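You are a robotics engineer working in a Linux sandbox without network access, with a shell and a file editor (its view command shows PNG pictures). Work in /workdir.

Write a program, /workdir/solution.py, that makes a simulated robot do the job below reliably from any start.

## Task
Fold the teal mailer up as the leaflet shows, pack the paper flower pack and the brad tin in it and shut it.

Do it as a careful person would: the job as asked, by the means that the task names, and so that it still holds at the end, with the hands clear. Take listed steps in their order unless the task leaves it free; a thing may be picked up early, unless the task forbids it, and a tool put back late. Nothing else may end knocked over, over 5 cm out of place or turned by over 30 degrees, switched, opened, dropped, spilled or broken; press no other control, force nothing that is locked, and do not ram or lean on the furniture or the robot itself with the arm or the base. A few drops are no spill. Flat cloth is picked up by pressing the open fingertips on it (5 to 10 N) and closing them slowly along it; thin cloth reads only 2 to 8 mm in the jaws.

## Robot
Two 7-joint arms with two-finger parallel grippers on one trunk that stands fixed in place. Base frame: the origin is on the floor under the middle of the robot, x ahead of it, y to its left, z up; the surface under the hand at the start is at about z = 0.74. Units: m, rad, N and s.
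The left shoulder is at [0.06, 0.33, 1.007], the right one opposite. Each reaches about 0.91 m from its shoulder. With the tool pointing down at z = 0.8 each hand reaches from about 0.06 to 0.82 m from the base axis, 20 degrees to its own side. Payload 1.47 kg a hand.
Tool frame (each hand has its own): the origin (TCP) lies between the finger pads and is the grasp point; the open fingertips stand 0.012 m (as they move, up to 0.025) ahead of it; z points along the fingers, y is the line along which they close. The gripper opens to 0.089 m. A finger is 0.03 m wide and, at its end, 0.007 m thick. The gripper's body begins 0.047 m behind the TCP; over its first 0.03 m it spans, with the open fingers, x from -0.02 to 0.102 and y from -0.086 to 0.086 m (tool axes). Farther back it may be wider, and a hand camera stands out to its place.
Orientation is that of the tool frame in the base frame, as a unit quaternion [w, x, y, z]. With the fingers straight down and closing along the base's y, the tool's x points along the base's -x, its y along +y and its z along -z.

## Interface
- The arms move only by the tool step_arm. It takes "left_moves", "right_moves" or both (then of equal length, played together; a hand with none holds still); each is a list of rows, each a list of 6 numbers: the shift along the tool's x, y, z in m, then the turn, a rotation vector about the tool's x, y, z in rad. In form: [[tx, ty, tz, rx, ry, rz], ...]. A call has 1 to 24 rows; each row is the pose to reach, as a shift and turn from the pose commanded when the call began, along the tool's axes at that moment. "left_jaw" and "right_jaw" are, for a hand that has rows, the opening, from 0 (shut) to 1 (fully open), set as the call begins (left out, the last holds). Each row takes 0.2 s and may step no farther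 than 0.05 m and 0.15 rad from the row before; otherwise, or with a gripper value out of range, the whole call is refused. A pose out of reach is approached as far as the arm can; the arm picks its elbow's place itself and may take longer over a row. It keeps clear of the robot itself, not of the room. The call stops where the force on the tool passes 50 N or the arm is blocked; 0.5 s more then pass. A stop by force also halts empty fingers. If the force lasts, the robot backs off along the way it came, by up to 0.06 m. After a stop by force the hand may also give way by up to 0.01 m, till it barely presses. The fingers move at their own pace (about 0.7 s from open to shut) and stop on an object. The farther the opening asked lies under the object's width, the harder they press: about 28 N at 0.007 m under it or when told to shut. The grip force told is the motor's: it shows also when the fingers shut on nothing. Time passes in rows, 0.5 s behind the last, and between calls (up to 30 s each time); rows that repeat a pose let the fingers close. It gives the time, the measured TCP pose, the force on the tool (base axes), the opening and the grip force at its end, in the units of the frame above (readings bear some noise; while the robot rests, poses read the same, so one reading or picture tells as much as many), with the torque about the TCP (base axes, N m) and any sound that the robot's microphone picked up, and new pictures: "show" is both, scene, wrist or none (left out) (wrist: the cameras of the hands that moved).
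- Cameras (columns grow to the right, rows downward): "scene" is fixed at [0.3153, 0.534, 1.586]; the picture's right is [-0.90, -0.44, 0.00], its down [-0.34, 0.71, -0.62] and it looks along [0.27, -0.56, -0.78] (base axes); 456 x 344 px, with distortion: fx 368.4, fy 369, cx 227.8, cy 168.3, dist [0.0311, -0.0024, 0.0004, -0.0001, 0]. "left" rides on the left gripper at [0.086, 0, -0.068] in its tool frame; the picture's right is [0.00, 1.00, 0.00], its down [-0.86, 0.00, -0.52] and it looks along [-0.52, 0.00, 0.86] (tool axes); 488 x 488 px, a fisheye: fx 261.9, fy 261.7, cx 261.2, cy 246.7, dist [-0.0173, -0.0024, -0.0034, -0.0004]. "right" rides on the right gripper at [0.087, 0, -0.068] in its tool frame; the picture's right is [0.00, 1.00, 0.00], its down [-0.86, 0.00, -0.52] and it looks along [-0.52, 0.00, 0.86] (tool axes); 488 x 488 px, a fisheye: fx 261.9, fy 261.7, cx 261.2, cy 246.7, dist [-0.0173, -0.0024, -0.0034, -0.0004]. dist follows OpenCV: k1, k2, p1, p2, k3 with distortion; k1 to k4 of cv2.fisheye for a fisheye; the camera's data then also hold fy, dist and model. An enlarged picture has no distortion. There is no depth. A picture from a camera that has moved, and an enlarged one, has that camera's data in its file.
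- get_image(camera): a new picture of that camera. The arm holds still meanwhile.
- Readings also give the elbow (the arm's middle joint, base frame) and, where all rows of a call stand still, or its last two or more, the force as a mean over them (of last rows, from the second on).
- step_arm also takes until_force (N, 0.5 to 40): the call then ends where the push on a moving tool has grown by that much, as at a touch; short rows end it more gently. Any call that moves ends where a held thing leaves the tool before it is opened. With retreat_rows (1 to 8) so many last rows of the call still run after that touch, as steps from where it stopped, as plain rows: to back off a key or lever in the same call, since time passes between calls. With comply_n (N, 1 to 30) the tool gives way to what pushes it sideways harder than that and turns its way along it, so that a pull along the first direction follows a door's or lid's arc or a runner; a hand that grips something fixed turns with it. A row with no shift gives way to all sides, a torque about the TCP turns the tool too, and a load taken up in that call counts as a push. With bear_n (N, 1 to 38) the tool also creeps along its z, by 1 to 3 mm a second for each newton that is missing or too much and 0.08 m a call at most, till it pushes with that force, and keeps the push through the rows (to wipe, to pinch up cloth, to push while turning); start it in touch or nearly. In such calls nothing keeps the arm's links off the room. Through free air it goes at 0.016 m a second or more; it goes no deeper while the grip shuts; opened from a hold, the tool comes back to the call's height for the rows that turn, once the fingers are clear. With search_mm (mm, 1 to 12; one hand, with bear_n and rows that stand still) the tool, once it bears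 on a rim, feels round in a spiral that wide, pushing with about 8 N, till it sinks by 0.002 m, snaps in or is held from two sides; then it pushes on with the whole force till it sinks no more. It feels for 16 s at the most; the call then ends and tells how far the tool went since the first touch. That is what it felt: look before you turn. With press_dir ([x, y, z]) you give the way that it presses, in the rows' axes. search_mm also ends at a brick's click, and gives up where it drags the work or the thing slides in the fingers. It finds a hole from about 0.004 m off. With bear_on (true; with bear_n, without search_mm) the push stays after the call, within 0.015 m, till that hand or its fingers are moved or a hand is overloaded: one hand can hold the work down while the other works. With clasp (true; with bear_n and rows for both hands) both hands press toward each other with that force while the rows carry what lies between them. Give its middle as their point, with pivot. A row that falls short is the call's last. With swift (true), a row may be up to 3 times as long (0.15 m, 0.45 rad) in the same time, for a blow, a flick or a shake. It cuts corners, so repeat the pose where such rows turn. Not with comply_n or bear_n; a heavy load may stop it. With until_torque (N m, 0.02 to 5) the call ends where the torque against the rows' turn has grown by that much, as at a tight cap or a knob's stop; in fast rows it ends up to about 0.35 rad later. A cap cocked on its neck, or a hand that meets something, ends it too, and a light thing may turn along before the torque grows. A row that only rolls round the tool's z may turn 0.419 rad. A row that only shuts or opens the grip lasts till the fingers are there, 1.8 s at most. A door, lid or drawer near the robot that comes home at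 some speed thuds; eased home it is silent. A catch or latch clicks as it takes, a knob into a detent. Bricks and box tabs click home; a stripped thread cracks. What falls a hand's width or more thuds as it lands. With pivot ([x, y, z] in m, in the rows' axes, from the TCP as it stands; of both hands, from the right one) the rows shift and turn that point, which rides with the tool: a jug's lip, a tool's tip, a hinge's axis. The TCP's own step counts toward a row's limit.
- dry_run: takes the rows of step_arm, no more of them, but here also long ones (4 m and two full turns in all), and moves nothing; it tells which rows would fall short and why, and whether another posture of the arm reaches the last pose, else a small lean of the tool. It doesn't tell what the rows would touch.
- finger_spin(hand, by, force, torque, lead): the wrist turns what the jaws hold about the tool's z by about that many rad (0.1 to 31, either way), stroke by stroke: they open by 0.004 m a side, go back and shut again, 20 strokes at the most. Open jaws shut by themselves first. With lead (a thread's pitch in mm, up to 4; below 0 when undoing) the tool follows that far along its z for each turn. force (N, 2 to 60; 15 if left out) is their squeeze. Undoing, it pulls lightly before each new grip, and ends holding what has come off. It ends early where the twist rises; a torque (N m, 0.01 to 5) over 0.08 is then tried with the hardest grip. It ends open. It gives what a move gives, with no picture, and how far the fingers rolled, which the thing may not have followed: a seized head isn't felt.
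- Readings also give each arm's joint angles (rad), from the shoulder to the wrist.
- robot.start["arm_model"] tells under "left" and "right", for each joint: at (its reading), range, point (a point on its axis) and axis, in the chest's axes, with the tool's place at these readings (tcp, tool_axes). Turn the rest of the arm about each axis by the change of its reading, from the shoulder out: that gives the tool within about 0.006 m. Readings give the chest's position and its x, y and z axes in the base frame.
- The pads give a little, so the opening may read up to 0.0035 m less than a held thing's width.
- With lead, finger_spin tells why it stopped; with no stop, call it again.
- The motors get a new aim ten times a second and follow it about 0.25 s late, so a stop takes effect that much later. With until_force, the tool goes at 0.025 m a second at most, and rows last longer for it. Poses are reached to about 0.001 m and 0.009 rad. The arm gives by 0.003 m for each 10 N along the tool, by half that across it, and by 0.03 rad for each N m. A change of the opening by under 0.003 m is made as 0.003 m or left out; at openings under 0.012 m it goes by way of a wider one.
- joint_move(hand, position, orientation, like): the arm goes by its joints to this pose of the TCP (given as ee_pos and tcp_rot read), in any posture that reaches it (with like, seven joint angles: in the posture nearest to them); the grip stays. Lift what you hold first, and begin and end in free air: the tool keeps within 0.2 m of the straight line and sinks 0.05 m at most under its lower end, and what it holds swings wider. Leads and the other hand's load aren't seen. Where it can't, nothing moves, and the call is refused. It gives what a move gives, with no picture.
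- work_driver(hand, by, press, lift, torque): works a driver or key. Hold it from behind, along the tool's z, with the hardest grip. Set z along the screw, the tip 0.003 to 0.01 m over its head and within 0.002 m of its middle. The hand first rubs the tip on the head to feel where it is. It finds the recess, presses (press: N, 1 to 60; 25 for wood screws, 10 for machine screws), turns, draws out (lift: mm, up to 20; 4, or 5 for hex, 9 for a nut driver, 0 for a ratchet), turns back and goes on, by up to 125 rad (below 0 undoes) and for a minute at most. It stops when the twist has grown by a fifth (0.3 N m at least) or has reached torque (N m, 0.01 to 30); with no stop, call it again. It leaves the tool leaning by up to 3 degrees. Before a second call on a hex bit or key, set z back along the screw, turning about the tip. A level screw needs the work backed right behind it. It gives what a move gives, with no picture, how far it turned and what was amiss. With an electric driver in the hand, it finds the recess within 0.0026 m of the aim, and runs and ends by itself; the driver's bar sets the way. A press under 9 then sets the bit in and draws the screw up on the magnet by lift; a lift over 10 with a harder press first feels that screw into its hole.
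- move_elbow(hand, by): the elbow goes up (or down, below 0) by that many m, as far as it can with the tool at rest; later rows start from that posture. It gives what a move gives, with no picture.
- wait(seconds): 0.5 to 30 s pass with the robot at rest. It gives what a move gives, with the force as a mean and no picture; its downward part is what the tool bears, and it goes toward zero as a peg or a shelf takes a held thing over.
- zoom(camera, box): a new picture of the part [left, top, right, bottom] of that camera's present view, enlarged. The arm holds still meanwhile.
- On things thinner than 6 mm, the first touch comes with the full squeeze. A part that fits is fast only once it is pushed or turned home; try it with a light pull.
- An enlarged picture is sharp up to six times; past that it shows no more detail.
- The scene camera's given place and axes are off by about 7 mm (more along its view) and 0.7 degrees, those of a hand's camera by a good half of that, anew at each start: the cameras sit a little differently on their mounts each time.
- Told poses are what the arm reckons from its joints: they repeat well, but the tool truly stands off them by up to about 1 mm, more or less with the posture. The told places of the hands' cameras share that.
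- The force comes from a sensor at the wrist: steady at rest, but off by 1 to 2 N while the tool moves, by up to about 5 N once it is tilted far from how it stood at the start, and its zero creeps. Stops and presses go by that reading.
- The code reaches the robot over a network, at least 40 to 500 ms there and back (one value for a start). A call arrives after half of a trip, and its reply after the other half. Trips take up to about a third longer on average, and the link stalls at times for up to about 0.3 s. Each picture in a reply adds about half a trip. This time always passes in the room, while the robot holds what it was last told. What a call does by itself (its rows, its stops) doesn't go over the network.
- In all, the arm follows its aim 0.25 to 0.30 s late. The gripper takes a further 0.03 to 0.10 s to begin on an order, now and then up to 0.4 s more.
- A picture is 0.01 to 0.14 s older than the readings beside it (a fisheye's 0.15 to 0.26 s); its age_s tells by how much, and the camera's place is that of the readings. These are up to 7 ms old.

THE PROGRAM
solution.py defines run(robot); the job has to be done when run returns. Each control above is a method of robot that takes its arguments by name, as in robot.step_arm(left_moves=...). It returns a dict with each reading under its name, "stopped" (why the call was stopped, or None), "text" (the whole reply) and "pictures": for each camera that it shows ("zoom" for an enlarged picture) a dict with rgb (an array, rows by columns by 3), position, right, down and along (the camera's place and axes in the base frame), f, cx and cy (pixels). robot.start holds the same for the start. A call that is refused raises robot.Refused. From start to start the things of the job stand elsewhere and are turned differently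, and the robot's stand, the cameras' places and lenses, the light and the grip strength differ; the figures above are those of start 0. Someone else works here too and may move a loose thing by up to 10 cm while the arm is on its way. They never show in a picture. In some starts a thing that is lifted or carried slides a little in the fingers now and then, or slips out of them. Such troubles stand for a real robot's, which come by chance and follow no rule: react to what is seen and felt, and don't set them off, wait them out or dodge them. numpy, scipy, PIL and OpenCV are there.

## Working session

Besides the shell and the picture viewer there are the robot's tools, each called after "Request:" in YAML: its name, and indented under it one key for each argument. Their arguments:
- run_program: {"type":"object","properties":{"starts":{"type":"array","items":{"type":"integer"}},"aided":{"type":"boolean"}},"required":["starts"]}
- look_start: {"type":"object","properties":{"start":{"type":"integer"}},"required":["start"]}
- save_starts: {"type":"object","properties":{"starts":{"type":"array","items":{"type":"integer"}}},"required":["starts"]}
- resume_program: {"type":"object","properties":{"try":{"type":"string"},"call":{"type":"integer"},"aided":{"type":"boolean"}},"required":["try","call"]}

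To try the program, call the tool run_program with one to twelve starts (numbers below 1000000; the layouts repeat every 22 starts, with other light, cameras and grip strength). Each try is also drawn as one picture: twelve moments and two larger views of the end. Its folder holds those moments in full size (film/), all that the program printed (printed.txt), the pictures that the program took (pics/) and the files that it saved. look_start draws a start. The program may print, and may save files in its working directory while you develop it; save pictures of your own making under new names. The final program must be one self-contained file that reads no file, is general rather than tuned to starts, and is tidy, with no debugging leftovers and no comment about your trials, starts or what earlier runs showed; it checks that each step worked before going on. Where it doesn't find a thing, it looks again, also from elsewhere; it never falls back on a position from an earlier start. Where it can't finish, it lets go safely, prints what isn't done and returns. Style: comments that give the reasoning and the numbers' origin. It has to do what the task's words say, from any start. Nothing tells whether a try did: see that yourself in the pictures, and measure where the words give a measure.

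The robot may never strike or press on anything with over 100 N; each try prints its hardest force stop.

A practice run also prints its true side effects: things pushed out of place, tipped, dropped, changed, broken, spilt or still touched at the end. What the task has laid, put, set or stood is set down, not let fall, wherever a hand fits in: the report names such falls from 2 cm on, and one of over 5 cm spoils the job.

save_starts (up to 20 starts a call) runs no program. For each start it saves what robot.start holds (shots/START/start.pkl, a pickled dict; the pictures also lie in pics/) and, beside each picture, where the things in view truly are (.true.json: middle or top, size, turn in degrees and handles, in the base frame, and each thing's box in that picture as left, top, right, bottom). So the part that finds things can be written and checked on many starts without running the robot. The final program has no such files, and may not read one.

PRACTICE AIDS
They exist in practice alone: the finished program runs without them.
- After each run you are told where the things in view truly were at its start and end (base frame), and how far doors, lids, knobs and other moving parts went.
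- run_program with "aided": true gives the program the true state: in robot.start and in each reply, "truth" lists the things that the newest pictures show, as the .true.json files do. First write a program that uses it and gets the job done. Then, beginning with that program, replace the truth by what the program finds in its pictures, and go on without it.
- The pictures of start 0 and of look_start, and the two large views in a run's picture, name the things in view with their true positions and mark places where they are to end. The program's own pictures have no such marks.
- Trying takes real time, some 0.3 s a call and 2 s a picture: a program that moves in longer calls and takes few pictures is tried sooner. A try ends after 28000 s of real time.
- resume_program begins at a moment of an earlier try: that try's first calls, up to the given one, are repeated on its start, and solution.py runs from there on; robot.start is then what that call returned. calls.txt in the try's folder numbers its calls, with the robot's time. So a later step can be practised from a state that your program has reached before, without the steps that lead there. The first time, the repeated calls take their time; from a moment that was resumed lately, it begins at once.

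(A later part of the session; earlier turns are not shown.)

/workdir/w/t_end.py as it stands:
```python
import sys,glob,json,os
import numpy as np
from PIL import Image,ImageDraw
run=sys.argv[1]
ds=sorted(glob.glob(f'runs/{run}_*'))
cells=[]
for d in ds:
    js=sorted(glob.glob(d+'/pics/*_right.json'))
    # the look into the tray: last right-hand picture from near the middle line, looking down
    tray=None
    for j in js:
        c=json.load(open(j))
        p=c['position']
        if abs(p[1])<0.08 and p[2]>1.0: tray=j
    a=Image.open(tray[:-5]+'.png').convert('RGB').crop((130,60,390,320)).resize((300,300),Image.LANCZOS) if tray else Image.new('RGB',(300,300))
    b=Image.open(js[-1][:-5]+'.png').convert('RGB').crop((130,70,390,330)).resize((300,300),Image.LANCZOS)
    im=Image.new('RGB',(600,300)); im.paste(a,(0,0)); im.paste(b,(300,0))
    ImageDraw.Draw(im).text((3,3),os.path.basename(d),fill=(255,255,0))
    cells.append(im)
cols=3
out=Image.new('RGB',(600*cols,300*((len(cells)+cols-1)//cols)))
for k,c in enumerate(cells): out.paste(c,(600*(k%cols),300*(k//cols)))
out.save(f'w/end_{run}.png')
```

Request:
run_program:
  starts: [4012,4013,4014,4015,4016,4017,4018,4019,4020,4021,4022]
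  aided: false

```text
start 4012: the program ran to its end; ended at 931 s after 523 calls; force stops 0; side effects: none; picture: runs/088_start4012/film.png
truly, at the start (base frame, m): teal mailer middle [0.51, -0.024, 0.741], turned -82.0 degrees; paper flower pack middle [0.509, 0.353, 0.749], turned -17.0 degrees; teal mailer inside top [0.514, -0.024, 0.743], turned -82.0 degrees; brad tin middle [0.579, -0.311, 0.749], turned 151.0 degrees; teal mailer right inner wall middle [0.535, -0.209, 0.741], turned to 0.0 degrees (shut 90.0, open 0.0); teal mailer right wall top middle [0.53, -0.176, 0.741], turned to 0.0 degrees (shut 90.0, open 0.0); teal mailer right back ear middle [0.606, -0.121, 0.741], turned to 0.0 degrees (shut 90.0, open 0.0); teal mailer right outer wall middle [0.526, -0.142, 0.741], turned to -0.0 degrees (shut 90.0, open 0.0); teal mailer right lid wing middle [0.688, -0.1, 0.741], turned to 0.0 degrees (shut 90.0, open 0.0); teal mailer right front ear middle [0.442, -0.143, 0.741], turned to -0.0 degrees (shut 90.0, open 0.0); teal mailer left inner wall middle [0.485, 0.16, 0.741], turned to 0.0 degrees (shut 90.0, open 0.0); teal mailer left wall top middle [0.49, 0.127, 0.741], turned to 0.0 degrees (shut 90.0, open 0.0); teal mailer back wall middle [0.593, -0.013, 0.741], turned to -0.0 degrees (shut 90.0, open 0.0); teal mailer left outer wall middle [0.494, 0.094, 0.741], turned to -0.0 degrees (shut 90.0, open 0.0); teal mailer left front ear middle [0.414, 0.072, 0.741], turned to -0.0 degrees (shut 90.0, open 0.0); teal mailer lid middle [0.675, -0.002, 0.741], turned to -0.0 degrees (shut 90.0, open 0.0)
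truly, at the end (base frame, m): teal mailer right wall top middle [0.496, -0.086, 0.803], turned to 88.2 degrees (shut 90.0, open 0.0); teal mailer left wall top middle [0.492, 0.085, 0.803], turned to 88.8 degrees (shut 90.0, open 0.0); teal mailer right outer wall middle [0.496, -0.089, 0.772], turned to 89.5 degrees (shut 90.0, open 0.0); teal mailer left outer wall middle [0.492, 0.088, 0.772], turned to 89.5 degrees (shut 90.0, open 0.0); teal mailer right lid wing middle [0.496, -0.078, 0.779], turned to 88.9 degrees (shut 90.0, open 0.0); teal mailer left lid wing middle [0.493, 0.077, 0.779], turned to 88.9 degrees (shut 90.0, open 0.0); teal mailer right inner wall middle [0.496, -0.082, 0.773], turned to 91.1 degrees (shut 90.0, open 0.0); teal mailer left inner wall middle [0.492, 0.081, 0.773], turned to 90.5 degrees (shut 90.0, open 0.0); teal mailer lid middle [0.494, -0.001, 0.802], turned to 89.8 degrees (shut 90.0, open 0.0); teal mailer back wall middle [0.547, 0.001, 0.772], turned to 91.3 degrees (shut 90.0, open 0.0); teal mailer front wall middle [0.44, -0.002, 0.772], turned to 89.1 degrees (shut 90.0, open 0.0)
truly, parts that move: teal mailer right inner wall turns from 90 (shut) to 0 (open) degrees: 0 at the start, 0 to 109.7 on the way, 91.1 at the end; teal mailer right wall top turns from 90 (shut) to 0 (open) degrees: 0 at the start, 0 to 98.8 on the way, 88.2 at the end; teal mailer right back ear turns from 90 (shut) to 0 (open) degrees: 0 at the start, 0 to 172 on the way, 89.5 at the end; teal mailer right outer wall turns from 90 (shut) to 0 (open) degrees: -0 at the start, -0 to 90.4 on the way, 89.5 at the end; teal mailer right lid wing turns from 90 (shut) to 0 (open) degrees: 0 at the start, 0 to 92 on the way, 88.9 at the end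; teal mailer right front ear turns from 90 (shut) to 0 (open) degrees: -0 at the start, -0 to 172 on the way, 89.5 at the end; teal mailer left inner wall turns from 90 (shut) to 0 (open) degrees: 0 at the start, 0 to 109.7 on the way, 90.5 at the end; teal mailer left wall top turns from 90 (shut) to 0 (open) degrees: 0 at the start, 0 to 99.1 on the way, 88.8 at the end

start 4013: the program ran to its end; ended at 1085 s after 527 calls; force stops 0; side effects: none; picture: runs/088_start4013/film.png
truly, at the start (base frame, m): teal mailer middle [0.598, 0.081, 0.741], turned -57.0 degrees; paper flower pack middle [0.664, 0.335, 0.749], turned -37.0 degrees; teal mailer inside top [0.601, 0.083, 0.743], turned -57.0 degrees; brad tin middle [0.628, -0.219, 0.749], turned -178.0 degrees; teal mailer right front ear middle [0.587, -0.055, 0.741], turned to -0.0 degrees (shut 90.0, open 0.0); teal mailer front wall middle [0.527, 0.035, 0.741], turned to 0.0 degrees (shut 90.0, open 0.0); teal mailer left front ear middle [0.469, 0.127, 0.741], turned to -0.0 degrees (shut 90.0, open 0.0); teal mailer right outer wall middle [0.662, -0.019, 0.741], turned to -0.0 degrees (shut 90.0, open 0.0); teal mailer right wall top middle [0.681, -0.048, 0.741], turned to 0.0 degrees (shut 90.0, open 0.0); teal mailer right inner wall middle [0.699, -0.076, 0.741], turned to 0.0 degrees (shut 90.0, open 0.0); teal mailer left inner wall middle [0.497, 0.237, 0.741], turned to 0.0 degrees (shut 90.0, open 0.0); teal mailer left wall top middle [0.515, 0.209, 0.741], turned to 0.0 degrees (shut 90.0, open 0.0); teal mailer left outer wall middle [0.533, 0.181, 0.741], turned to -0.0 degrees (shut 90.0, open 0.0); teal mailer right back ear middle [0.726, 0.034,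 0.741], turned to 0.0 degrees (shut 90.0, open 0.0); teal mailer back wall middle [0.668, 0.126, 0.741], turned to -0.0 degrees (shut 90.0, open 0.0); teal mailer left back ear middle [0.608, 0.217, 0.741], turned to 0.0 degrees (shut 90.0, open 0.0)
truly, at the end (base frame, m): teal mailer left wall top middle [0.507, 0.084, 0.802], turned to 91.3 degrees (shut 90.0, open 0.0); teal mailer right wall top middle [0.509, -0.086, 0.803], turned to 89.2 degrees (shut 90.0, open 0.0); teal mailer left outer wall middle [0.506, 0.088, 0.772], turned to 89.5 degrees (shut 90.0, open 0.0); teal mailer right outer wall middle [0.509, -0.089, 0.772], turned to 89.5 degrees (shut 90.0, open 0.0); teal mailer left lid wing middle [0.507, 0.076, 0.78], turned to 88.9 degrees (shut 90.0, open 0.0); teal mailer right lid wing middle [0.509, -0.078, 0.78], turned to 88.9 degrees (shut 90.0, open 0.0); teal mailer left inner wall middle [0.507, 0.08, 0.772], turned to 88.0 degrees (shut 90.0, open 0.0); teal mailer right inner wall middle [0.509, -0.082, 0.773], turned to 90.2 degrees (shut 90.0, open 0.0); teal mailer lid middle [0.508, -0.001, 0.802], turned to 89.0 degrees (shut 90.0, open 0.0); teal mailer back wall middle [0.56, 0.0, 0.772], turned to 91.3 degrees (shut 90.0, open 0.0); teal mailer front wall middle [0.454, -0.002, 0.772], turned to 89.1 degrees (shut 90.0, open 0.0)
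truly, parts that move: teal mailer right front ear turns from 90 (shut) to 0 (open) degrees: -0 at the start, -0 to 172 on the way, 89.5 at the end; teal mailer front wall turns from 90 (shut) to 0 (open) degrees: 0 at the start, -0.1 to 94.6 on the way, 89.1 at the end; teal mailer left front ear turns from 90 (shut) to 0 (open) degrees: -0 at the start, -0 to 172 on the way, 89.5 at the end; teal mailer right outer wall turns from 90 (shut) to 0 (open) degrees: -0 at the start, -0 to 90.4 on the way, 89.5 at the end; teal mailer right wall top turns from 90 (shut) to 0 (open) degrees: 0 at the start, 0 to 99 on the way, 89.2 at the end; teal mailer right inner wall turns from 90 (shut) to 0 (open) degrees: 0 at the start, 0 to 108.2 on the way, 90.2 at the end; teal mailer left inner wall turns from 90 (shut) to 0 (open) degrees: 0 at the start, 0 to 109.5 on the way, 88 at the end; teal mailer left wall top turns from 90 (shut) to 0 (open) degrees: 0 at the start, 0 to 99.1 on the way, 91.3 at the end

start 4014: the program ran to its end; ended at 935 s after 525 calls; force stops 0; side effects: none; picture: runs/088_start4014/film.png
truly, at the start (base frame, m): teal mailer middle [0.461, 0.081, 0.741], turned -77.0 degrees; paper flower pack middle [0.538, 0.397, 0.749], turned -59.0 degrees; teal mailer inside top [0.465, 0.082, 0.743], turned -77.0 degrees; brad tin middle [0.489, -0.297, 0.749], turned -149.0 degrees; teal mailer right inner wall middle [0.503, -0.101, 0.741], turned to 0.0 degrees (shut 90.0, open 0.0); teal mailer right wall top middle [0.495, -0.068, 0.741], turned to 0.0 degrees (shut 90.0, open 0.0); teal mailer right front ear middle [0.405, -0.044, 0.741], turned to -0.0 degrees (shut 90.0, open 0.0); teal mailer right outer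 wall middle [0.488, -0.035, 0.741], turned to -0.0 degrees (shut 90.0, open 0.0); teal mailer right back ear middle [0.566, -0.006, 0.741], turned to 0.0 degrees (shut 90.0, open 0.0); teal mailer left inner wall middle [0.419, 0.262, 0.741], turned to 0.0 degrees (shut 90.0, open 0.0); teal mailer left wall top middle [0.426, 0.229, 0.741], turned to 0.0 degrees (shut 90.0, open 0.0); teal mailer front wall middle [0.379, 0.062, 0.741], turned to 0.0 degrees (shut 90.0, open 0.0); teal mailer left outer wall middle [0.434, 0.197, 0.741], turned to -0.0 degrees (shut 90.0, open 0.0); teal mailer left front ear middle [0.356, 0.168, 0.741], turned to -0.0 degrees (shut 90.0, open 0.0); teal mailer left back ear middle [0.517, 0.205, 0.741], turned to 0.0 degrees (shut 90.0, open 0.0); teal mailer back wall middle [0.543, 0.1, 0.741], turned to -0.0 degrees (shut 90.0, open 0.0)
truly, at the end (base frame, m): teal mailer left wall top middle [0.489, 0.086, 0.802], turned to 90.6 degrees (shut 90.0, open 0.0); teal mailer right wall top middle [0.494, -0.085, 0.803], turned to 88.3 degrees (shut 90.0, open 0.0); teal mailer left outer wall middle [0.489, 0.089, 0.772], turned to 89.5 degrees (shut 90.0, open 0.0); teal mailer right outer wall middle [0.494, -0.088, 0.772], turned to 89.5 degrees (shut 90.0, open 0.0); teal mailer left lid wing middle [0.49, 0.078, 0.779], turned to 88.9 degrees (shut 90.0, open 0.0); teal mailer right lid wing middle [0.494, -0.077, 0.779], turned to 88.9 degrees (shut 90.0, open 0.0); teal mailer left inner wall middle [0.49, 0.082, 0.772], turned to 88.7 degrees (shut 90.0, open 0.0); teal mailer right inner wall middle [0.494, -0.081, 0.773], turned to 91.1 degrees (shut 90.0, open 0.0); teal mailer lid middle [0.492, 0.001, 0.801],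 turned to 89.9 degrees (shut 90.0, open 0.0); teal mailer back wall middle [0.545, 0.002, 0.772], turned to 91.2 degrees (shut 90.0, open 0.0); teal mailer front wall middle [0.438, -0.001, 0.772], turned to 89.1 degrees (shut 90.0, open 0.0); mailer leaflet middle [0.909, 0.055, 0.873], turned -89.0 degrees
truly, parts that move: teal mailer right inner wall turns from 90 (shut) to 0 (open) degrees: 0 at the start, 0 to 109.7 on the way, 91.1 at the end; teal mailer right wall top turns from 90 (shut) to 0 (open) degrees: 0 at the start, 0 to 98.8 on the way, 88.3 at the end; teal mailer right front ear turns from 90 (shut) to 0 (open) degrees: -0 at the start, -0 to 172 on the way, 89.5 at the end; teal mailer right outer wall turns from 90 (shut) to 0 (open) degrees: -0 at the start, -0 to 90.4 on the way, 89.5 at the end; teal mailer right back ear turns from 90 (shut) to 0 (open) degrees: 0 at the start, 0 to 172 on the way, 89.5 at the end; teal mailer left inner wall turns from 90 (shut) to 0 (open) degrees: 0 at the start, 0 to 99.9 on the way, 88.7 at the end; teal mailer left wall top turns from 90 (shut) to 0 (open) degrees: 0 at the start, 0 to 98.3 on the way, 90.6 at the end; teal mailer front wall turns from 90 (shut) to 0 (open) degrees: 0 at the start, -0.1 to 90.7 on the way, 89.1 at the end

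start 4015: the program ran to its end; ended at 983 s after 523 calls; force stops 0; side effects: none; picture: runs/088_start4015/film.png
truly, at the start (base frame, m): teal mailer middle [0.491, -0.131, 0.741], turned -90.0 degrees; paper flower pack middle [0.537, 0.154, 0.749], turned 13.0 degrees; teal mailer inside top [0.495, -0.131, 0.743], turned -90.0 degrees; brad tin middle [0.531, -0.4, 0.749], turned -105.0 degrees; teal mailer right inner wall middle [0.49, -0.317, 0.741], turned to 0.0 degrees (shut 90.0, open 0.0); teal mailer right wall top middle [0.49, -0.283, 0.741], turned to 0.0 degrees (shut 90.0, open 0.0); teal mailer right outer wall middle [0.49, -0.25, 0.741], turned to -0.0 degrees (shut 90.0, open 0.0); teal mailer right back ear middle [0.573, -0.24, 0.741], turned to 0.0 degrees (shut 90.0, open 0.0); teal mailer right front ear middle [0.408, -0.238, 0.741], turned to -0.0 degrees (shut 90.0, open 0.0); teal mailer right lid wing middle [0.657, -0.231, 0.741], turned to 0.0 degrees (shut 90.0, open 0.0); teal mailer back wall middle [0.575, -0.131, 0.741], turned to -0.0 degrees (shut 90.0, open 0.0); teal mailer front wall middle [0.407, -0.13, 0.741], turned to 0.0 degrees (shut 90.0, open 0.0); teal mailer left front ear middle [0.409, -0.022, 0.741], turned to -0.0 degrees (shut 90.0, open 0.0); teal mailer left inner wall middle [0.493, 0.055, 0.741], turned to 0.0 degrees (shut 90.0, open 0.0); teal mailer left wall top middle [0.492, 0.022, 0.741], turned to 0.0 degrees (shut 90.0, open 0.0); teal mailer left outer wall middle [0.492, -0.012, 0.741], turned to -0.0 degrees (shut 90.0, open 0.0)
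truly, at the end (base frame, m): teal mailer right wall top middle [0.499, -0.087, 0.803], turned to 88.3 degrees (shut 90.0, open 0.0); teal mailer left wall top middle [0.496, 0.083, 0.802], turned to 90.6 degrees (shut 90.0, open 0.0); teal mailer right outer wall middle [0.499, -0.09, 0.772], turned to 89.5 degrees (shut 90.0, open 0.0); teal mailer right lid wing middle [0.499, -0.079, 0.78], turned to 88.9 degrees (shut 90.0, open 0.0); teal mailer left outer wall middle [0.496, 0.087, 0.772], turned to 89.5 degrees (shut 90.0, open 0.0); teal mailer left lid wing middle [0.496, 0.075, 0.78], turned to 88.9 degrees (shut 90.0, open 0.0); teal mailer right inner wall middle [0.499, -0.083, 0.773], turned to 91.0 degrees (shut 90.0, open 0.0); teal mailer left inner wall middle [0.496, 0.079, 0.772], turned to 88.8 degrees (shut 90.0, open 0.0); teal mailer lid middle [0.498, -0.002, 0.802], turned to 89.2 degrees (shut 90.0, open 0.0); teal mailer back wall middle [0.55, -0.001, 0.772], turned to 91.2 degrees (shut 90.0, open 0.0); teal mailer front wall middle [0.444, -0.003, 0.772], turned to 89.1 degrees (shut 90.0, open 0.0); mailer leaflet middle [0.91, -0.067, 0.873], turned -96.0 degrees
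truly, parts that move: teal mailer right inner wall turns from 90 (shut) to 0 (open) degrees: 0 at the start, 0 to 109 on the way, 91 at the end; teal mailer right wall top turns from 90 (shut) to 0 (open) degrees: 0 at the start, 0 to 99.2 on the way, 88.3 at the end; teal mailer right outer wall turns from 90 (shut) to 0 (open) degrees: -0 at the start, -0 to 90.4 on the way, 89.5 at the end; teal mailer right back ear turns from 90 (shut) to 0 (open) degrees: 0 at the start, 0 to 172 on the way, 89.5 at the end; teal mailer right front ear turns from 90 (shut) to 0 (open) degrees: -0 at the start, -0 to 172 on the way, 89.5 at the end; teal mailer right lid wing turns from 90 (shut) to 0 (open) degrees: 0 at the start, 0 to 92.8 on the way, 88.9 at the end; teal mailer back wall turns from 90 (shut) to 0 (open) degrees: -0 at the start, -0 to 137.1 on the way, 91.2 at the end; teal mailer front wall turns from 90 (shut) to 0 (open) degrees: 0 at the start, -0.2 to 91.4 on the way, 89.1 at the end

start 4016: the program ran to its end; ended at 963 s after 511 calls; force stops 0; side effects: none; picture: runs/088_start4016/film.png
truly, at the start (base frame, m): teal mailer middle [0.595, -0.079, 0.741], turned -94.0 degrees; paper flower pack middle [0.592, 0.265, 0.749], turned -92.0 degrees; teal mailer inside top [0.599, -0.08, 0.743], turned -94.0 degrees; brad tin middle [0.676, -0.352, 0.749], turned -164.0 degrees; teal mailer left inner wall middle [0.607, 0.106, 0.741], turned to 0.0 degrees (shut 90.0, open 0.0); teal mailer left front ear middle [0.52, 0.034, 0.741], turned to -0.0 degrees (shut 90.0, open 0.0); teal mailer left wall top middle [0.605, 0.073, 0.741], turned to 0.0 degrees (shut 90.0, open 0.0); teal mailer left outer wall middle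 [0.603, 0.039, 0.741], turned to -0.0 degrees (shut 90.0, open 0.0); teal mailer left back ear middle [0.685, 0.024, 0.741], turned to 0.0 degrees (shut 90.0, open 0.0); teal mailer front wall middle [0.512, -0.074, 0.741], turned to 0.0 degrees (shut 90.0, open 0.0); teal mailer right front ear middle [0.506, -0.183, 0.741], turned to -0.0 degrees (shut 90.0, open 0.0); teal mailer back wall middle [0.679, -0.085, 0.741], turned to -0.0 degrees (shut 90.0, open 0.0); teal mailer left lid wing middle [0.768, 0.01, 0.741], turned to 0.0 degrees (shut 90.0, open 0.0); teal mailer right inner wall middle [0.584, -0.265, 0.741], turned to 0.0 degrees (shut 90.0, open 0.0); teal mailer right wall top middle [0.586, -0.232, 0.741], turned to 0.0 degrees (shut 90.0, open 0.0); teal mailer right outer wall middle [0.588, -0.198, 0.741], turned to -0.0 degrees (shut 90.0, open 0.0)
truly, at the end (base frame, m): teal mailer right wall top middle [0.51, -0.086, 0.803], turned to 88.3 degrees (shut 90.0, open 0.0); teal mailer left wall top middle [0.506, 0.084, 0.803], turned to 90.2 degrees (shut 90.0, open 0.0); teal mailer right outer wall middle [0.511, -0.089, 0.772], turned to 89.5 degrees (shut 90.0, open 0.0); teal mailer left outer wall middle [0.506, 0.088, 0.772], turned to 89.5 degrees (shut 90.0, open 0.0); teal mailer right lid wing middle [0.511, -0.078, 0.779], turned to 88.9 degrees (shut 90.0, open 0.0); teal mailer left lid wing middle [0.507, 0.077, 0.779], turned to 88.9 degrees (shut 90.0, open 0.0); teal mailer right inner wall middle [0.51, -0.082, 0.773], turned to 91.0 degrees (shut 90.0, open 0.0); teal mailer left inner wall middle [0.506, 0.081, 0.773], turned to 89.1 degrees (shut 90.0, open 0.0); teal mailer lid middle [0.508, -0.001, 0.801], turned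 to 90.2 degrees (shut 90.0, open 0.0); teal mailer back wall middle [0.561, 0.001, 0.772], turned to 91.3 degrees (shut 90.0, open 0.0); teal mailer front wall middle [0.454, -0.002, 0.772], turned to 89.1 degrees (shut 90.0, open 0.0)
truly, parts that move: teal mailer left inner wall turns from 90 (shut) to 0 (open) degrees: 0 at the start, 0 to 109.3 on the way, 89.1 at the end; teal mailer left front ear turns from 90 (shut) to 0 (open) degrees: -0 at the start, -0 to 172 on the way, 89.5 at the end; teal mailer left wall top turns from 90 (shut) to 0 (open) degrees: 0 at the start, 0 to 99.1 on the way, 90.2 at the end; teal mailer left outer wall turns from 90 (shut) to 0 (open) degrees: -0 at the start, -1.3 to 90.4 on the way, 89.5 at the end; teal mailer left back ear turns from 90 (shut) to 0 (open) degrees: 0 at the start, -0.4 to 172 on the way, 89.5 at the end; teal mailer front wall turns from 90 (shut) to 0 (open) degrees: 0 at the start, 0 to 94.1 on the way, 89.1 at the end; teal mailer right front ear turns from 90 (shut) to 0 (open) degrees: -0 at the start, -0 to 172 on the way, 89.5 at the end; teal mailer back wall turns from 90 (shut) to 0 (open) degrees: -0 at the start, -1.1 to 136.8 on the way, 91.3 at the end

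start 4017: the program ran to its end; ended at 1180 s after 630 calls; force stops 0; side effects: none; picture: runs/088_start4017/film.png
truly, at the start (base frame, m): teal mailer middle [0.536, -0.007, 0.741], turned -84.0 degrees; paper flower pack middle [0.558, 0.322, 0.749], turned 82.0 degrees; teal mailer inside top [0.54, -0.007, 0.743], turned -84.0 degrees; brad tin middle [0.56, -0.358, 0.749], turned 81.0 degrees; teal mailer left front ear middle [0.442, 0.092, 0.741], turned to -0.0 degrees (shut 90.0, open 0.0); teal mailer left inner wall middle [0.516, 0.178, 0.741], turned to 0.0 degrees (shut 90.0, open 0.0); teal mailer left wall top middle [0.519, 0.145, 0.741], turned to 0.0 degrees (shut 90.0, open 0.0); teal mailer left outer wall middle [0.523, 0.111, 0.741], turned to -0.0 degrees (shut 90.0, open 0.0); teal mailer right front ear middle [0.465, -0.124, 0.741], turned to -0.0 degrees (shut 90.0, open 0.0); teal mailer right wall top middle [0.552, -0.159, 0.741], turned to 0.0 degrees (shut 90.0, open 0.0); teal mailer right inner wall middle [0.556, -0.192, 0.741], turned to 0.0 degrees (shut 90.0, open 0.0); teal mailer right outer wall middle [0.549, -0.125, 0.741], turned to -0.0 degrees (shut 90.0, open 0.0); teal mailer front wall middle [0.453, -0.016, 0.741], turned to 0.0 degrees (shut 90.0, open 0.0); teal mailer left back ear middle [0.606, 0.11, 0.741], turned to 0.0 degrees (shut 90.0, open 0.0); teal mailer right back ear middle [0.63, -0.106, 0.741], turned to 0.0 degrees (shut 90.0, open 0.0); teal mailer back wall middle [0.62, 0.002, 0.741], turned to -0.0 degrees (shut 90.0, open 0.0)
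truly, at the end (base frame, m): teal mailer right wall top middle [0.495, -0.085, 0.803], turned to 89.3 degrees (shut 90.0, open 0.0); teal mailer left wall top middle [0.492, 0.085, 0.802], turned to 91.5 degrees (shut 90.0, open 0.0); teal mailer right outer wall middle [0.495, -0.089, 0.772], turned to 89.5 degrees (shut 90.0, open 0.0); teal mailer left outer wall middle [0.492, 0.088, 0.772], turned to 89.5 degrees (shut 90.0, open 0.0); teal mailer right lid wing middle [0.495, -0.077, 0.779], turned to 88.9 degrees (shut 90.0, open 0.0); teal mailer left lid wing middle [0.492, 0.077, 0.779], turned to 88.9 degrees (shut 90.0, open 0.0); teal mailer right inner wall middle [0.495, -0.081, 0.773], turned to 90.0 degrees (shut 90.0, open 0.0); teal mailer left inner wall middle [0.492, 0.081, 0.772], turned to 87.8 degrees (shut 90.0, open 0.0); teal mailer lid middle [0.494, 0.0, 0.802], turned to 89.5 degrees (shut 90.0, open 0.0); teal mailer back wall middle [0.546, 0.001, 0.772], turned to 91.3 degrees (shut 90.0, open 0.0); teal mailer front wall middle [0.439, -0.001, 0.772], turned to 89.1 degrees (shut 90.0, open 0.0)
truly, parts that move: teal mailer left front ear turns from 90 (shut) to 0 (open) degrees: -0 at the start, -0.1 to 172 on the way, 89.5 at the end; teal mailer left inner wall turns from 90 (shut) to 0 (open) degrees: 0 at the start, 0 to 100.7 on the way, 87.8 at the end; teal mailer left wall top turns from 90 (shut) to 0 (open) degrees: 0 at the start, 0 to 99.4 on the way, 91.5 at the end; teal mailer left outer wall turns from 90 (shut) to 0 (open) degrees: -0 at the start, -1.3 to 90.4 on the way, 89.5 at the end; teal mailer right front ear turns from 90 (shut) to 0 (open) degrees: -0 at the start, -0 to 172 on the way, 89.5 at the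 end; teal mailer right wall top turns from 90 (shut) to 0 (open) degrees: 0 at the start, 0 to 99 on the way, 89.3 at the end; teal mailer right inner wall turns from 90 (shut) to 0 (open) degrees: 0 at the start, 0 to 109.7 on the way, 90 at the end; teal mailer right outer wall turns from 90 (shut) to 0 (open) degrees: -0 at the start, -0 to 90.4 on the way, 89.5 at the end
paper flower pack packed: the left jaws hold 37.6 mm instead of 46
brad tin packed: stopped in row 8 (right hand): the held thing left the tool; the commanded pose is now the measured one

start 4018: the program ran to its end; ended at 957 s after 506 calls; force stops 0; side effects: none; picture: runs/088_start4018/film.png
truly, at the start (base frame, m): teal mailer middle [0.595, 0.042, 0.741], turned -96.0 degrees; paper flower pack middle [0.651, 0.362, 0.749], turned 169.0 degrees; teal mailer inside top [0.599, 0.041, 0.743], turned -96.0 degrees; brad tin middle [0.676, -0.166, 0.749], turned -83.0 degrees; teal mailer left front ear middle [0.524, 0.159, 0.741], turned to -0.0 degrees (shut 90.0, open 0.0); teal mailer right front ear middle [0.501, -0.057, 0.741], turned to -0.0 degrees (shut 90.0, open 0.0); teal mailer right inner wall middle [0.574, -0.143, 0.741], turned to 0.0 degrees (shut 90.0, open 0.0); teal mailer right wall top middle [0.578, -0.11, 0.741], turned to 0.0 degrees (shut 90.0, open 0.0); teal mailer right outer wall middle [0.582, -0.077, 0.741], turned to -0.0 degrees (shut 90.0, open 0.0); teal mailer front wall middle [0.511, 0.051, 0.741], turned to 0.0 degrees (shut 90.0, open 0.0); teal mailer left wall top middle [0.611, 0.194, 0.741], turned to 0.0 degrees (shut 90.0, open 0.0); teal mailer left outer wall middle [0.608, 0.16, 0.741], turned to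 -0.0 degrees (shut 90.0, open 0.0); teal mailer left inner wall middle [0.615, 0.227, 0.741], turned to 0.0 degrees (shut 90.0, open 0.0); teal mailer right back ear middle [0.665, -0.075, 0.741], turned to 0.0 degrees (shut 90.0, open 0.0); teal mailer left back ear middle [0.689, 0.14, 0.741], turned to 0.0 degrees (shut 90.0, open 0.0); teal mailer back wall middle [0.678, 0.033, 0.741], turned to -0.0 degrees (shut 90.0, open 0.0)
truly, at the end (base frame, m): teal mailer left wall top middle [0.512, 0.086, 0.803], turned to 87.1 degrees (shut 90.0, open 0.0); teal mailer right wall top middle [0.511, -0.084, 0.803], turned to 86.8 degrees (shut 90.0, open 0.0); teal mailer left outer wall middle [0.512, 0.09, 0.772], turned to 89.6 degrees (shut 90.0, open 0.0); teal mailer right outer wall middle [0.511, -0.087, 0.772], turned to 89.6 degrees (shut 90.0, open 0.0); teal mailer left lid wing middle [0.513, 0.079, 0.779], turned to 88.9 degrees (shut 90.0, open 0.0); teal mailer right lid wing middle [0.512, -0.076, 0.779], turned to 88.9 degrees (shut 90.0, open 0.0); teal mailer left inner wall middle [0.512, 0.083, 0.773], turned to 92.2 degrees (shut 90.0, open 0.0); teal mailer right inner wall middle [0.511, -0.08, 0.773], turned to 92.5 degrees (shut 90.0, open 0.0); teal mailer lid middle [0.512, 0.001, 0.801], turned to 90.1 degrees (shut 90.0, open 0.0); teal mailer front wall middle [0.458, 0.001, 0.772], turned to 89.1 degrees (shut 90.0, open 0.0); teal mailer back wall middle [0.565, 0.001, 0.772], turned to 91.3 degrees (shut 90.0, open 0.0)
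truly, parts that move: teal mailer left front ear turns from 90 (shut) to 0 (open) degrees: -0 at the start, -0.1 to 172 on the way, 89.5 at the end; teal mailer right front ear turns from 90 (shut) to 0 (open) degrees: -0 at the start, -0 to 172 on the way, 89.5 at the end; teal mailer right inner wall turns from 90 (shut) to 0 (open) degrees: 0 at the start, 0 to 110 on the way, 92.5 at the end; teal mailer right wall top turns from 90 (shut) to 0 (open) degrees: 0 at the start, 0 to 99.2 on the way, 86.8 at the end; teal mailer right outer wall turns from 90 (shut) to 0 (open) degrees: -0 at the start, -0 to 90.4 on the way, 89.6 at the end; teal mailer front wall turns from 90 (shut) to 0 (open) degrees: 0 at the start, -0.1 to 92.8 on the way, 89.1 at the end; teal mailer left wall top turns from 90 (shut) to 0 (open) degrees: 0 at the start, 0 to 99.2 on the way, 87.1 at the end; teal mailer left outer wall turns from 90 (shut) to 0 (open) degrees: -0 at the start, -1.6 to 90.4 on the way, 89.6 at the end

start 4019: the program ran to its end; ended at 60 s after 39 calls; force stops 0; side effects: none; picture: runs/088_start4019/film.png
truly, at the start (base frame, m): teal mailer middle [0.581, -0.195, 0.741], turned -89.0 degrees; paper flower pack middle [0.658, 0.215, 0.749], turned -37.0 degrees; teal mailer inside top [0.585, -0.195, 0.743], turned -89.0 degrees; brad tin middle [0.657, -0.462, 0.749], turned 10.0 degrees; teal mailer left inner wall middle [0.577, -0.009, 0.741], turned to 0.0 degrees (shut 90.0, open 0.0); teal mailer left front ear middle [0.496, -0.089, 0.741], turned to -0.0 degrees (shut 90.0, open 0.0); teal mailer left wall top middle [0.578, -0.042, 0.741], turned to 0.0 degrees (shut 90.0, open 0.0); teal mailer left outer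 wall middle [0.578, -0.076, 0.741], turned to -0.0 degrees (shut 90.0, open 0.0); teal mailer right front ear middle [0.501, -0.305, 0.741], turned to -0.0 degrees (shut 90.0, open 0.0); teal mailer right inner wall middle [0.585, -0.381, 0.741], turned to 0.0 degrees (shut 90.0, open 0.0); teal mailer right wall top middle [0.584, -0.348, 0.741], turned to 0.0 degrees (shut 90.0, open 0.0); teal mailer left back ear middle [0.661, -0.085, 0.741], turned to 0.0 degrees (shut 90.0, open 0.0); teal mailer front wall middle [0.497, -0.197, 0.741], turned to 0.0 degrees (shut 90.0, open 0.0); teal mailer right outer wall middle [0.584, -0.314, 0.741], turned to -0.0 degrees (shut 90.0, open 0.0); teal mailer right back ear middle [0.666, -0.302, 0.741], turned to 0.0 degrees (shut 90.0, open 0.0); teal mailer back wall middle [0.665, -0.193, 0.741], turned to -0.0 degrees (shut 90.0, open 0.0)
truly, at the end (base frame, m): teal mailer middle [0.581, -0.195, 0.741], turned -89.0 degrees; paper flower pack middle [0.746, 0.173, 0.749], turned -36.0 degrees; teal mailer inside top [0.585, -0.195, 0.743], turned -89.0 degrees; brad tin middle [0.657, -0.462, 0.749], turned 10.0 degrees; teal mailer right front ear middle [0.501, -0.305, 0.741], turned to -0.0 degrees (shut 90.0, open 0.0); teal mailer front wall middle [0.497, -0.197, 0.741], turned to 0.0 degrees (shut 90.0, open 0.0); teal mailer right outer wall middle [0.584, -0.314, 0.741], turned to -0.0 degrees (shut 90.0, open 0.0); teal mailer right wall top middle [0.584, -0.348, 0.741], turned to 0.0 degrees (shut 90.0, open 0.0); teal mailer right inner wall middle [0.585, -0.381, 0.741], turned to 0.0 degrees (shut 90.0, open 0.0); teal mailer left front ear middle [0.496, -0.089, 0.741], turned to -0.0 degrees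 (shut 90.0, open 0.0); teal mailer right back ear middle [0.666, -0.302, 0.741], turned to 0.0 degrees (shut 90.0, open 0.0); teal mailer back wall middle [0.665, -0.193, 0.741], turned to -0.0 degrees (shut 90.0, open 0.0); teal mailer left outer wall middle [0.578, -0.076, 0.741], turned to -0.0 degrees (shut 90.0, open 0.0); teal mailer left wall top middle [0.578, -0.042, 0.741], turned to 0.0 degrees (shut 90.0, open 0.0); teal mailer left back ear middle [0.661, -0.085, 0.741], turned to 0.0 degrees (shut 90.0, open 0.0); teal mailer left inner wall middle [0.577, -0.009, 0.741], turned to 0.0 degrees (shut 90.0, open 0.0)
truly, parts that move: teal mailer left inner wall turns from 90 (shut) to 0 (open) degrees: 0 at the start, 0 to 0 on the way, 0 at the end; teal mailer left front ear turns from 90 (shut) to 0 (open) degrees: -0 at the start, -0 to -0 on the way, -0 at the end; teal mailer left wall top turns from 90 (shut) to 0 (open) degrees: 0 at the start, 0 to 0 on the way, 0 at the end; teal mailer left outer wall turns from 90 (shut) to 0 (open) degrees: -0 at the start, -0 to -0 on the way, -0 at the end; teal mailer right front ear turns from 90 (shut) to 0 (open) degrees: -0 at the start, -0 to -0 on the way, -0 at the end; teal mailer right inner wall turns from 90 (shut) to 0 (open) degrees: 0 at the start, 0 to 0 on the way, 0 at the end; teal mailer right wall top turns from 90 (shut) to 0 (open) degrees: 0 at the start, 0 to 0 on the way, 0 at the end; teal mailer left back ear turns from 90 (shut) to 0 (open) degrees: 0 at the start, 0 to 0 on the way, 0 at the end
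front wall up: left hand out of reach, approached as far as the arm can: row 2 (row 2: the arm is stretched; short by 0.029 m and 0.0 rad)
letting go: left hand out of reach, approached as far as the arm can: row 1 (row 1: the arm is stretched; short by 0.01 m and 0.0 rad)
letting go: left hand out of reach, approached as far as the arm can: row 1 (row 1: the arm is stretched; short by 0.015 m and 0.0 rad)
Stopped, because the left arm can't rise from the work.  Not done: front wall up, back wall up, left ears in, right ears in, right side wall locked, left side wall locked, paper flower pack packed, brad tin packed, flap creased, flap tucked in, lid shut.

start 4020: the program ran to its end; ended at 923 s after 508 calls; force stops 0; side effects: none; picture: runs/088_start4020/film.png
truly, at the start (base frame, m): teal mailer middle [0.554, -0.067, 0.741], turned -101.0 degrees; paper flower pack middle [0.607, 0.25, 0.749], turned -109.0 degrees; teal mailer inside top [0.558, -0.068, 0.743], turned -101.0 degrees; brad tin middle [0.677, -0.317, 0.749], turned -123.0 degrees; teal mailer left inner wall middle [0.588, 0.116, 0.741], turned to 0.0 degrees (shut 90.0, open 0.0); teal mailer left wall top middle [0.582, 0.083, 0.741], turned to 0.0 degrees (shut 90.0, open 0.0); teal mailer left outer wall middle [0.576, 0.05, 0.741], turned to -0.0 degrees (shut 90.0, open 0.0); teal mailer left front ear middle [0.493, 0.055, 0.741], turned to -0.0 degrees (shut 90.0, open 0.0); teal mailer left back ear middle [0.655, 0.024, 0.741], turned to 0.0 degrees (shut 90.0, open 0.0); teal mailer right front ear middle [0.452, -0.159, 0.741], turned to -0.0 degrees (shut 90.0, open 0.0); teal mailer right inner wall middle [0.519, -0.25, 0.741], turned to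 0.0 degrees (shut 90.0, open 0.0); teal mailer right wall top middle [0.525, -0.218, 0.741], turned to 0.0 degrees (shut 90.0, open 0.0); teal mailer left lid wing middle [0.736, -0.001, 0.741], turned to 0.0 degrees (shut 90.0, open 0.0); teal mailer right outer wall middle [0.532, -0.184, 0.741], turned to -0.0 degrees (shut 90.0, open 0.0); teal mailer front wall middle [0.471, -0.052, 0.741], turned to 0.0 degrees (shut 90.0, open 0.0); teal mailer back wall middle [0.636, -0.083, 0.741], turned to -0.0 degrees (shut 90.0, open 0.0)
truly, at the end (base frame, m): teal mailer left wall top middle [0.507, 0.089, 0.802], turned to 91.1 degrees (shut 90.0, open 0.0); teal mailer right wall top middle [0.51, -0.081, 0.803], turned to 89.6 degrees (shut 90.0, open 0.0); teal mailer left outer wall middle [0.507, 0.093, 0.772], turned to 89.5 degrees (shut 90.0, open 0.0); teal mailer left lid wing middle [0.508, 0.081, 0.779], turned to 88.9 degrees (shut 90.0, open 0.0); teal mailer left inner wall middle [0.508, 0.085, 0.772], turned to 88.2 degrees (shut 90.0, open 0.0); teal mailer right outer wall middle [0.51, -0.084, 0.772], turned to 89.5 degrees (shut 90.0, open 0.0); teal mailer right lid wing middle [0.511, -0.073, 0.779], turned to 88.9 degrees (shut 90.0, open 0.0); teal mailer right inner wall middle [0.51, -0.077, 0.773], turned to 89.8 degrees (shut 90.0, open 0.0); teal mailer lid middle [0.509, 0.004, 0.801], turned to 89.8 degrees (shut 90.0, open 0.0); teal mailer back wall middle [0.562, 0.005, 0.772], turned to 91.3 degrees (shut 90.0, open 0.0); teal mailer front wall middle [0.455, 0.003, 0.772], turned to 89.1 degrees (shut 90.0, open 0.0)
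truly, parts that move: teal mailer left inner wall turns from 90 (shut) to 0 (open) degrees: 0 at the start, 0 to 109.8 on the way, 88.2 at the end; teal mailer left wall top turns from 90 (shut) to 0 (open) degrees: 0 at the start, 0 to 99.3 on the way, 91.1 at the end; teal mailer left outer wall turns from 90 (shut) to 0 (open) degrees: -0 at the start, -1.5 to 90.4 on the way, 89.5 at the end; teal mailer left front ear turns from 90 (shut) to 0 (open) degrees: -0 at the start, -0.1 to 172 on the way, 89.5 at the end; teal mailer left back ear turns from 90 (shut) to 0 (open) degrees: 0 at the start, -0.3 to 172 on the way, 89.5 at the end; teal mailer right front ear turns from 90 (shut) to 0 (open) degrees: -0 at the start, -0 to 172 on the way, 89.5 at the end; teal mailer right inner wall turns from 90 (shut) to 0 (open) degrees: 0 at the start, 0 to 99.1 on the way, 89.8 at the end; teal mailer right wall top turns from 90 (shut) to 0 (open) degrees: 0 at the start, 0 to 99.2 on the way, 89.6 at the end

start 4021: the program ran to its end; ended at 1096 s after 601 calls; force stops 0; side effects: none; picture: runs/088_start4021/film.png
truly, at the start (base frame, m): teal mailer middle [0.565, -0.209, 0.741], turned -72.0 degrees; paper flower pack middle [0.541, 0.163, 0.749], turned 57.0 degrees; teal mailer inside top [0.568, -0.208, 0.743], turned -72.0 degrees; brad tin middle [0.546, -0.395, 0.749], turned -18.0 degrees; teal mailer left inner wall middle [0.508, -0.032, 0.741], turned to 0.0 degrees (shut 90.0, open 0.0); teal mailer right front ear middle [0.519, -0.337, 0.741], turned to -0.0 degrees (shut 90.0, open 0.0); teal mailer left wall top middle [0.518, -0.063, 0.741], turned to 0.0 degrees (shut 90.0, open 0.0); teal mailer right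 inner wall middle [0.621, -0.386, 0.741], turned to 0.0 degrees (shut 90.0, open 0.0); teal mailer right wall top middle [0.611, -0.354, 0.741], turned to 0.0 degrees (shut 90.0, open 0.0); teal mailer left outer wall middle [0.528, -0.096, 0.741], turned to -0.0 degrees (shut 90.0, open 0.0); teal mailer right outer wall middle [0.601, -0.322, 0.741], turned to -0.0 degrees (shut 90.0, open 0.0); teal mailer left back ear middle [0.61, -0.08, 0.741], turned to 0.0 degrees (shut 90.0, open 0.0); teal mailer front wall middle [0.485, -0.234, 0.741], turned to 0.0 degrees (shut 90.0, open 0.0); teal mailer left front ear middle [0.453, -0.131, 0.741], turned to -0.0 degrees (shut 90.0, open 0.0); teal mailer left lid wing middle [0.693, -0.063, 0.741], turned to 0.0 degrees (shut 90.0, open 0.0); teal mailer right back ear middle [0.676, -0.287, 0.741], turned to 0.0 degrees (shut 90.0, open 0.0)
truly, at the end (base frame, m): teal mailer left wall top middle [0.483, 0.087, 0.803], turned to 88.4 degrees (shut 90.0, open 0.0); teal mailer right wall top middle [0.491, -0.083, 0.803], turned to 87.7 degrees (shut 90.0, open 0.0); teal mailer left outer wall middle [0.483, 0.091, 0.772], turned to 89.5 degrees (shut 90.0, open 0.0); teal mailer left lid wing middle [0.483, 0.079, 0.779], turned to 88.9 degrees (shut 90.0, open 0.0); teal mailer right outer wall middle [0.491, -0.086, 0.772], turned to 89.5 degrees (shut 90.0, open 0.0); teal mailer left inner wall middle [0.483, 0.083, 0.773], turned to 90.9 degrees (shut 90.0, open 0.0); teal mailer right lid wing middle [0.49, -0.075, 0.779], turned to 88.9 degrees (shut 90.0, open 0.0); teal mailer right inner wall middle [0.49, -0.079, 0.773], turned to 91.6 degrees (shut 90.0, open 0.0); teal mailer lid middle [0.487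, 0.002, 0.802], turned to 89.6 degrees (shut 90.0, open 0.0); teal mailer back wall middle [0.539, 0.004, 0.772], turned to 91.3 degrees (shut 90.0, open 0.0); teal mailer front wall middle [0.433, 0.0, 0.772], turned to 89.1 degrees (shut 90.0, open 0.0)
truly, parts that move: teal mailer left inner wall turns from 90 (shut) to 0 (open) degrees: 0 at the start, 0 to 109.8 on the way, 90.9 at the end; teal mailer right front ear turns from 90 (shut) to 0 (open) degrees: -0 at the start, -0 to 172 on the way, 89.5 at the end; teal mailer left wall top turns from 90 (shut) to 0 (open) degrees: 0 at the start, 0 to 98.2 on the way, 88.4 at the end; teal mailer right inner wall turns from 90 (shut) to 0 (open) degrees: 0 at the start, 0 to 109.6 on the way, 91.6 at the end; teal mailer right wall top turns from 90 (shut) to 0 (open) degrees: 0 at the start, 0 to 98 on the way, 87.7 at the end; teal mailer left outer wall turns from 90 (shut) to 0 (open) degrees: -0 at the start, -1.1 to 90.4 on the way, 89.5 at the end; teal mailer right outer wall turns from 90 (shut) to 0 (open) degrees: -0 at the start, -0 to 90.4 on the way, 89.5 at the end; teal mailer left back ear turns from 90 (shut) to 0 (open) degrees: 0 at the start, -0.3 to 172 on the way, 89.5 at the end
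right side wall locked: the back wall stands 5 degrees off

start 4022: the program ran to its end; ended at 907 s after 509 calls; force stops 0; side effects: none; picture: runs/088_start4022/film.png
truly, at the start (base frame, m): teal mailer middle [0.517, 0.052, 0.741], turned -97.0 degrees; paper flower pack middle [0.622, 0.329, 0.749], turned -96.0 degrees; teal mailer inside top [0.521, 0.052, 0.743], turned -97.0 degrees; brad tin middle [0.558, -0.287, 0.749], turned -112.0 degrees; teal mailer right inner wall middle [0.495, -0.133, 0.741], turned to 0.0 degrees (shut 90.0, open 0.0); teal mailer right wall top middle [0.499, -0.1, 0.741], turned to 0.0 degrees (shut 90.0, open 0.0); teal mailer right outer wall middle [0.503, -0.066, 0.741], turned to -0.0 degrees (shut 90.0, open 0.0); teal mailer right back ear middle [0.586, -0.066, 0.741], turned to 0.0 degrees (shut 90.0, open 0.0); teal mailer right front ear middle [0.422, -0.046, 0.741], turned to -0.0 degrees (shut 90.0, open 0.0); teal mailer left inner wall middle [0.54, 0.237, 0.741], turned to 0.0 degrees (shut 90.0, open 0.0); teal mailer left wall top middle [0.536, 0.204, 0.741], turned to 0.0 degrees (shut 90.0, open 0.0); teal mailer left front ear middle [0.449, 0.17, 0.741], turned to -0.0 degrees (shut 90.0, open 0.0); teal mailer left outer wall middle [0.532, 0.17, 0.741], turned to -0.0 degrees (shut 90.0, open 0.0); teal mailer right lid wing middle [0.671, -0.067, 0.741], turned to 0.0 degrees (shut 90.0, open 0.0); teal mailer back wall middle [0.601, 0.042, 0.741], turned to -0.0 degrees (shut 90.0, open 0.0); teal mailer left back ear middle [0.613, 0.15, 0.741], turned to 0.0 degrees (shut 90.0, open 0.0)
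truly, at the end (base frame, m): teal mailer left wall top middle [0.495, 0.086, 0.802], turned to 90.8 degrees (shut 90.0, open 0.0); teal mailer right wall top middle [0.495, -0.084, 0.803], turned to 88.7 degrees (shut 90.0, open 0.0); teal mailer left outer wall middle [0.495, 0.09, 0.772], turned to 89.5 degrees (shut 90.0, open 0.0); teal mailer right outer wall middle [0.495, -0.087, 0.772], turned to 89.5 degrees (shut 90.0, open 0.0); teal mailer left lid wing middle [0.495, 0.079, 0.779], turned to 88.9 degrees (shut 90.0, open 0.0); teal mailer right lid wing middle [0.496, -0.076, 0.779], turned to 88.9 degrees (shut 90.0, open 0.0); teal mailer left inner wall middle [0.495, 0.082, 0.772], turned to 88.5 degrees (shut 90.0, open 0.0); teal mailer right inner wall middle [0.495, -0.08, 0.773], turned to 90.7 degrees (shut 90.0, open 0.0); teal mailer lid middle [0.495, 0.001, 0.802], turned to 89.8 degrees (shut 90.0, open 0.0); teal mailer back wall middle [0.548, 0.001, 0.772], turned to 91.3 degrees (shut 90.0, open 0.0); teal mailer front wall middle [0.441, 0.001, 0.772], turned to 89.1 degrees (shut 90.0, open 0.0)
truly, parts that move: teal mailer right inner wall turns from 90 (shut) to 0 (open) degrees: 0 at the start, 0 to 110 on the way, 90.7 at the end; teal mailer right wall top turns from 90 (shut) to 0 (open) degrees: 0 at the start, 0 to 99.1 on the way, 88.7 at the end; teal mailer right outer wall turns from 90 (shut) to 0 (open) degrees: -0 at the start, -0 to 90.4 on the way, 89.5 at the end; teal mailer right back ear turns from 90 (shut) to 0 (open) degrees: 0 at the start, 0 to 171.7 on the way, 89.5 at the end; teal mailer right front ear turns from 90 (shut) to 0 (open) degrees: -0 at the start, -0 to 172 on the way, 89.5 at the end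; teal mailer left inner wall turns from 90 (shut) to 0 (open) degrees: 0 at the start, 0 to 98.9 on the way, 88.5 at the end; teal mailer left wall top turns from 90 (shut) to 0 (open) degrees: 0 at the start, 0 to 99.3 on the way, 90.8 at the end; teal mailer left front ear turns from 90 (shut) to 0 (open) degrees: -0 at the start, -0 to 172 on the way, 89.5 at the end
```

```bash
cd /workdir && python3 w/t_end.py 088; ls runs/088_start4019 runs/088_start4019/pics; cut -c1-260 runs/088_start4019/calls.txt
```

```text
runs/088_start4019:
calls.txt
film
film.png
pics
printed.txt
solution.py

runs/088_start4019/pics:
000_left.json
000_left.png
000_right.json
000_right.png
000_scene.json
000_scene.png
010_left.json
010_left.png
011_right.json
011_right.png
019_left.json
019_left.png
020_right.json
020_right.png
028_left.json
028_left.png
030_left.json
030_left.png
032_left.json
032_left.png
1 2.9 s step_arm
2 6.0 s joint_move
3 8.7 s joint_move
4 11.3 s joint_move
5 13.9 s joint_move
6 17.0 s step_arm
7 17.2 s get_image
8 17.4 s get_image
9 19.5 s step_arm
10 20.9 s joint_move
11 22.3 s joint_move
12 23.7 s joint_move
13 25.1 s joint_move
14 26.8 s step_arm
15 26.9 s get_image
16 27.1 s get_image
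17 30.0 s step_arm
18 31.4 s joint_move
19 32.9 s joint_move
20 36.2 s step_arm
21 37.3 s step_arm
22 37.4 s get_image
23 39.1 s step_arm
24 39.3 s get_image
25 40.8 s step_arm
26 41.0 s get_image
27 42.8 s step_arm
28 43.9 s step_arm
29 44.8 s step_arm
30 45.9 s step_arm
31 47.4 s step_arm
32 48.3 s step_arm
33 49.7 s step_arm
34 51.2 s step_arm
35 53.1 s step_arm
36 54.6 s step_arm
37 55.7 s step_arm
38 56.6 s step_arm
39 59.5 s step_arm
```

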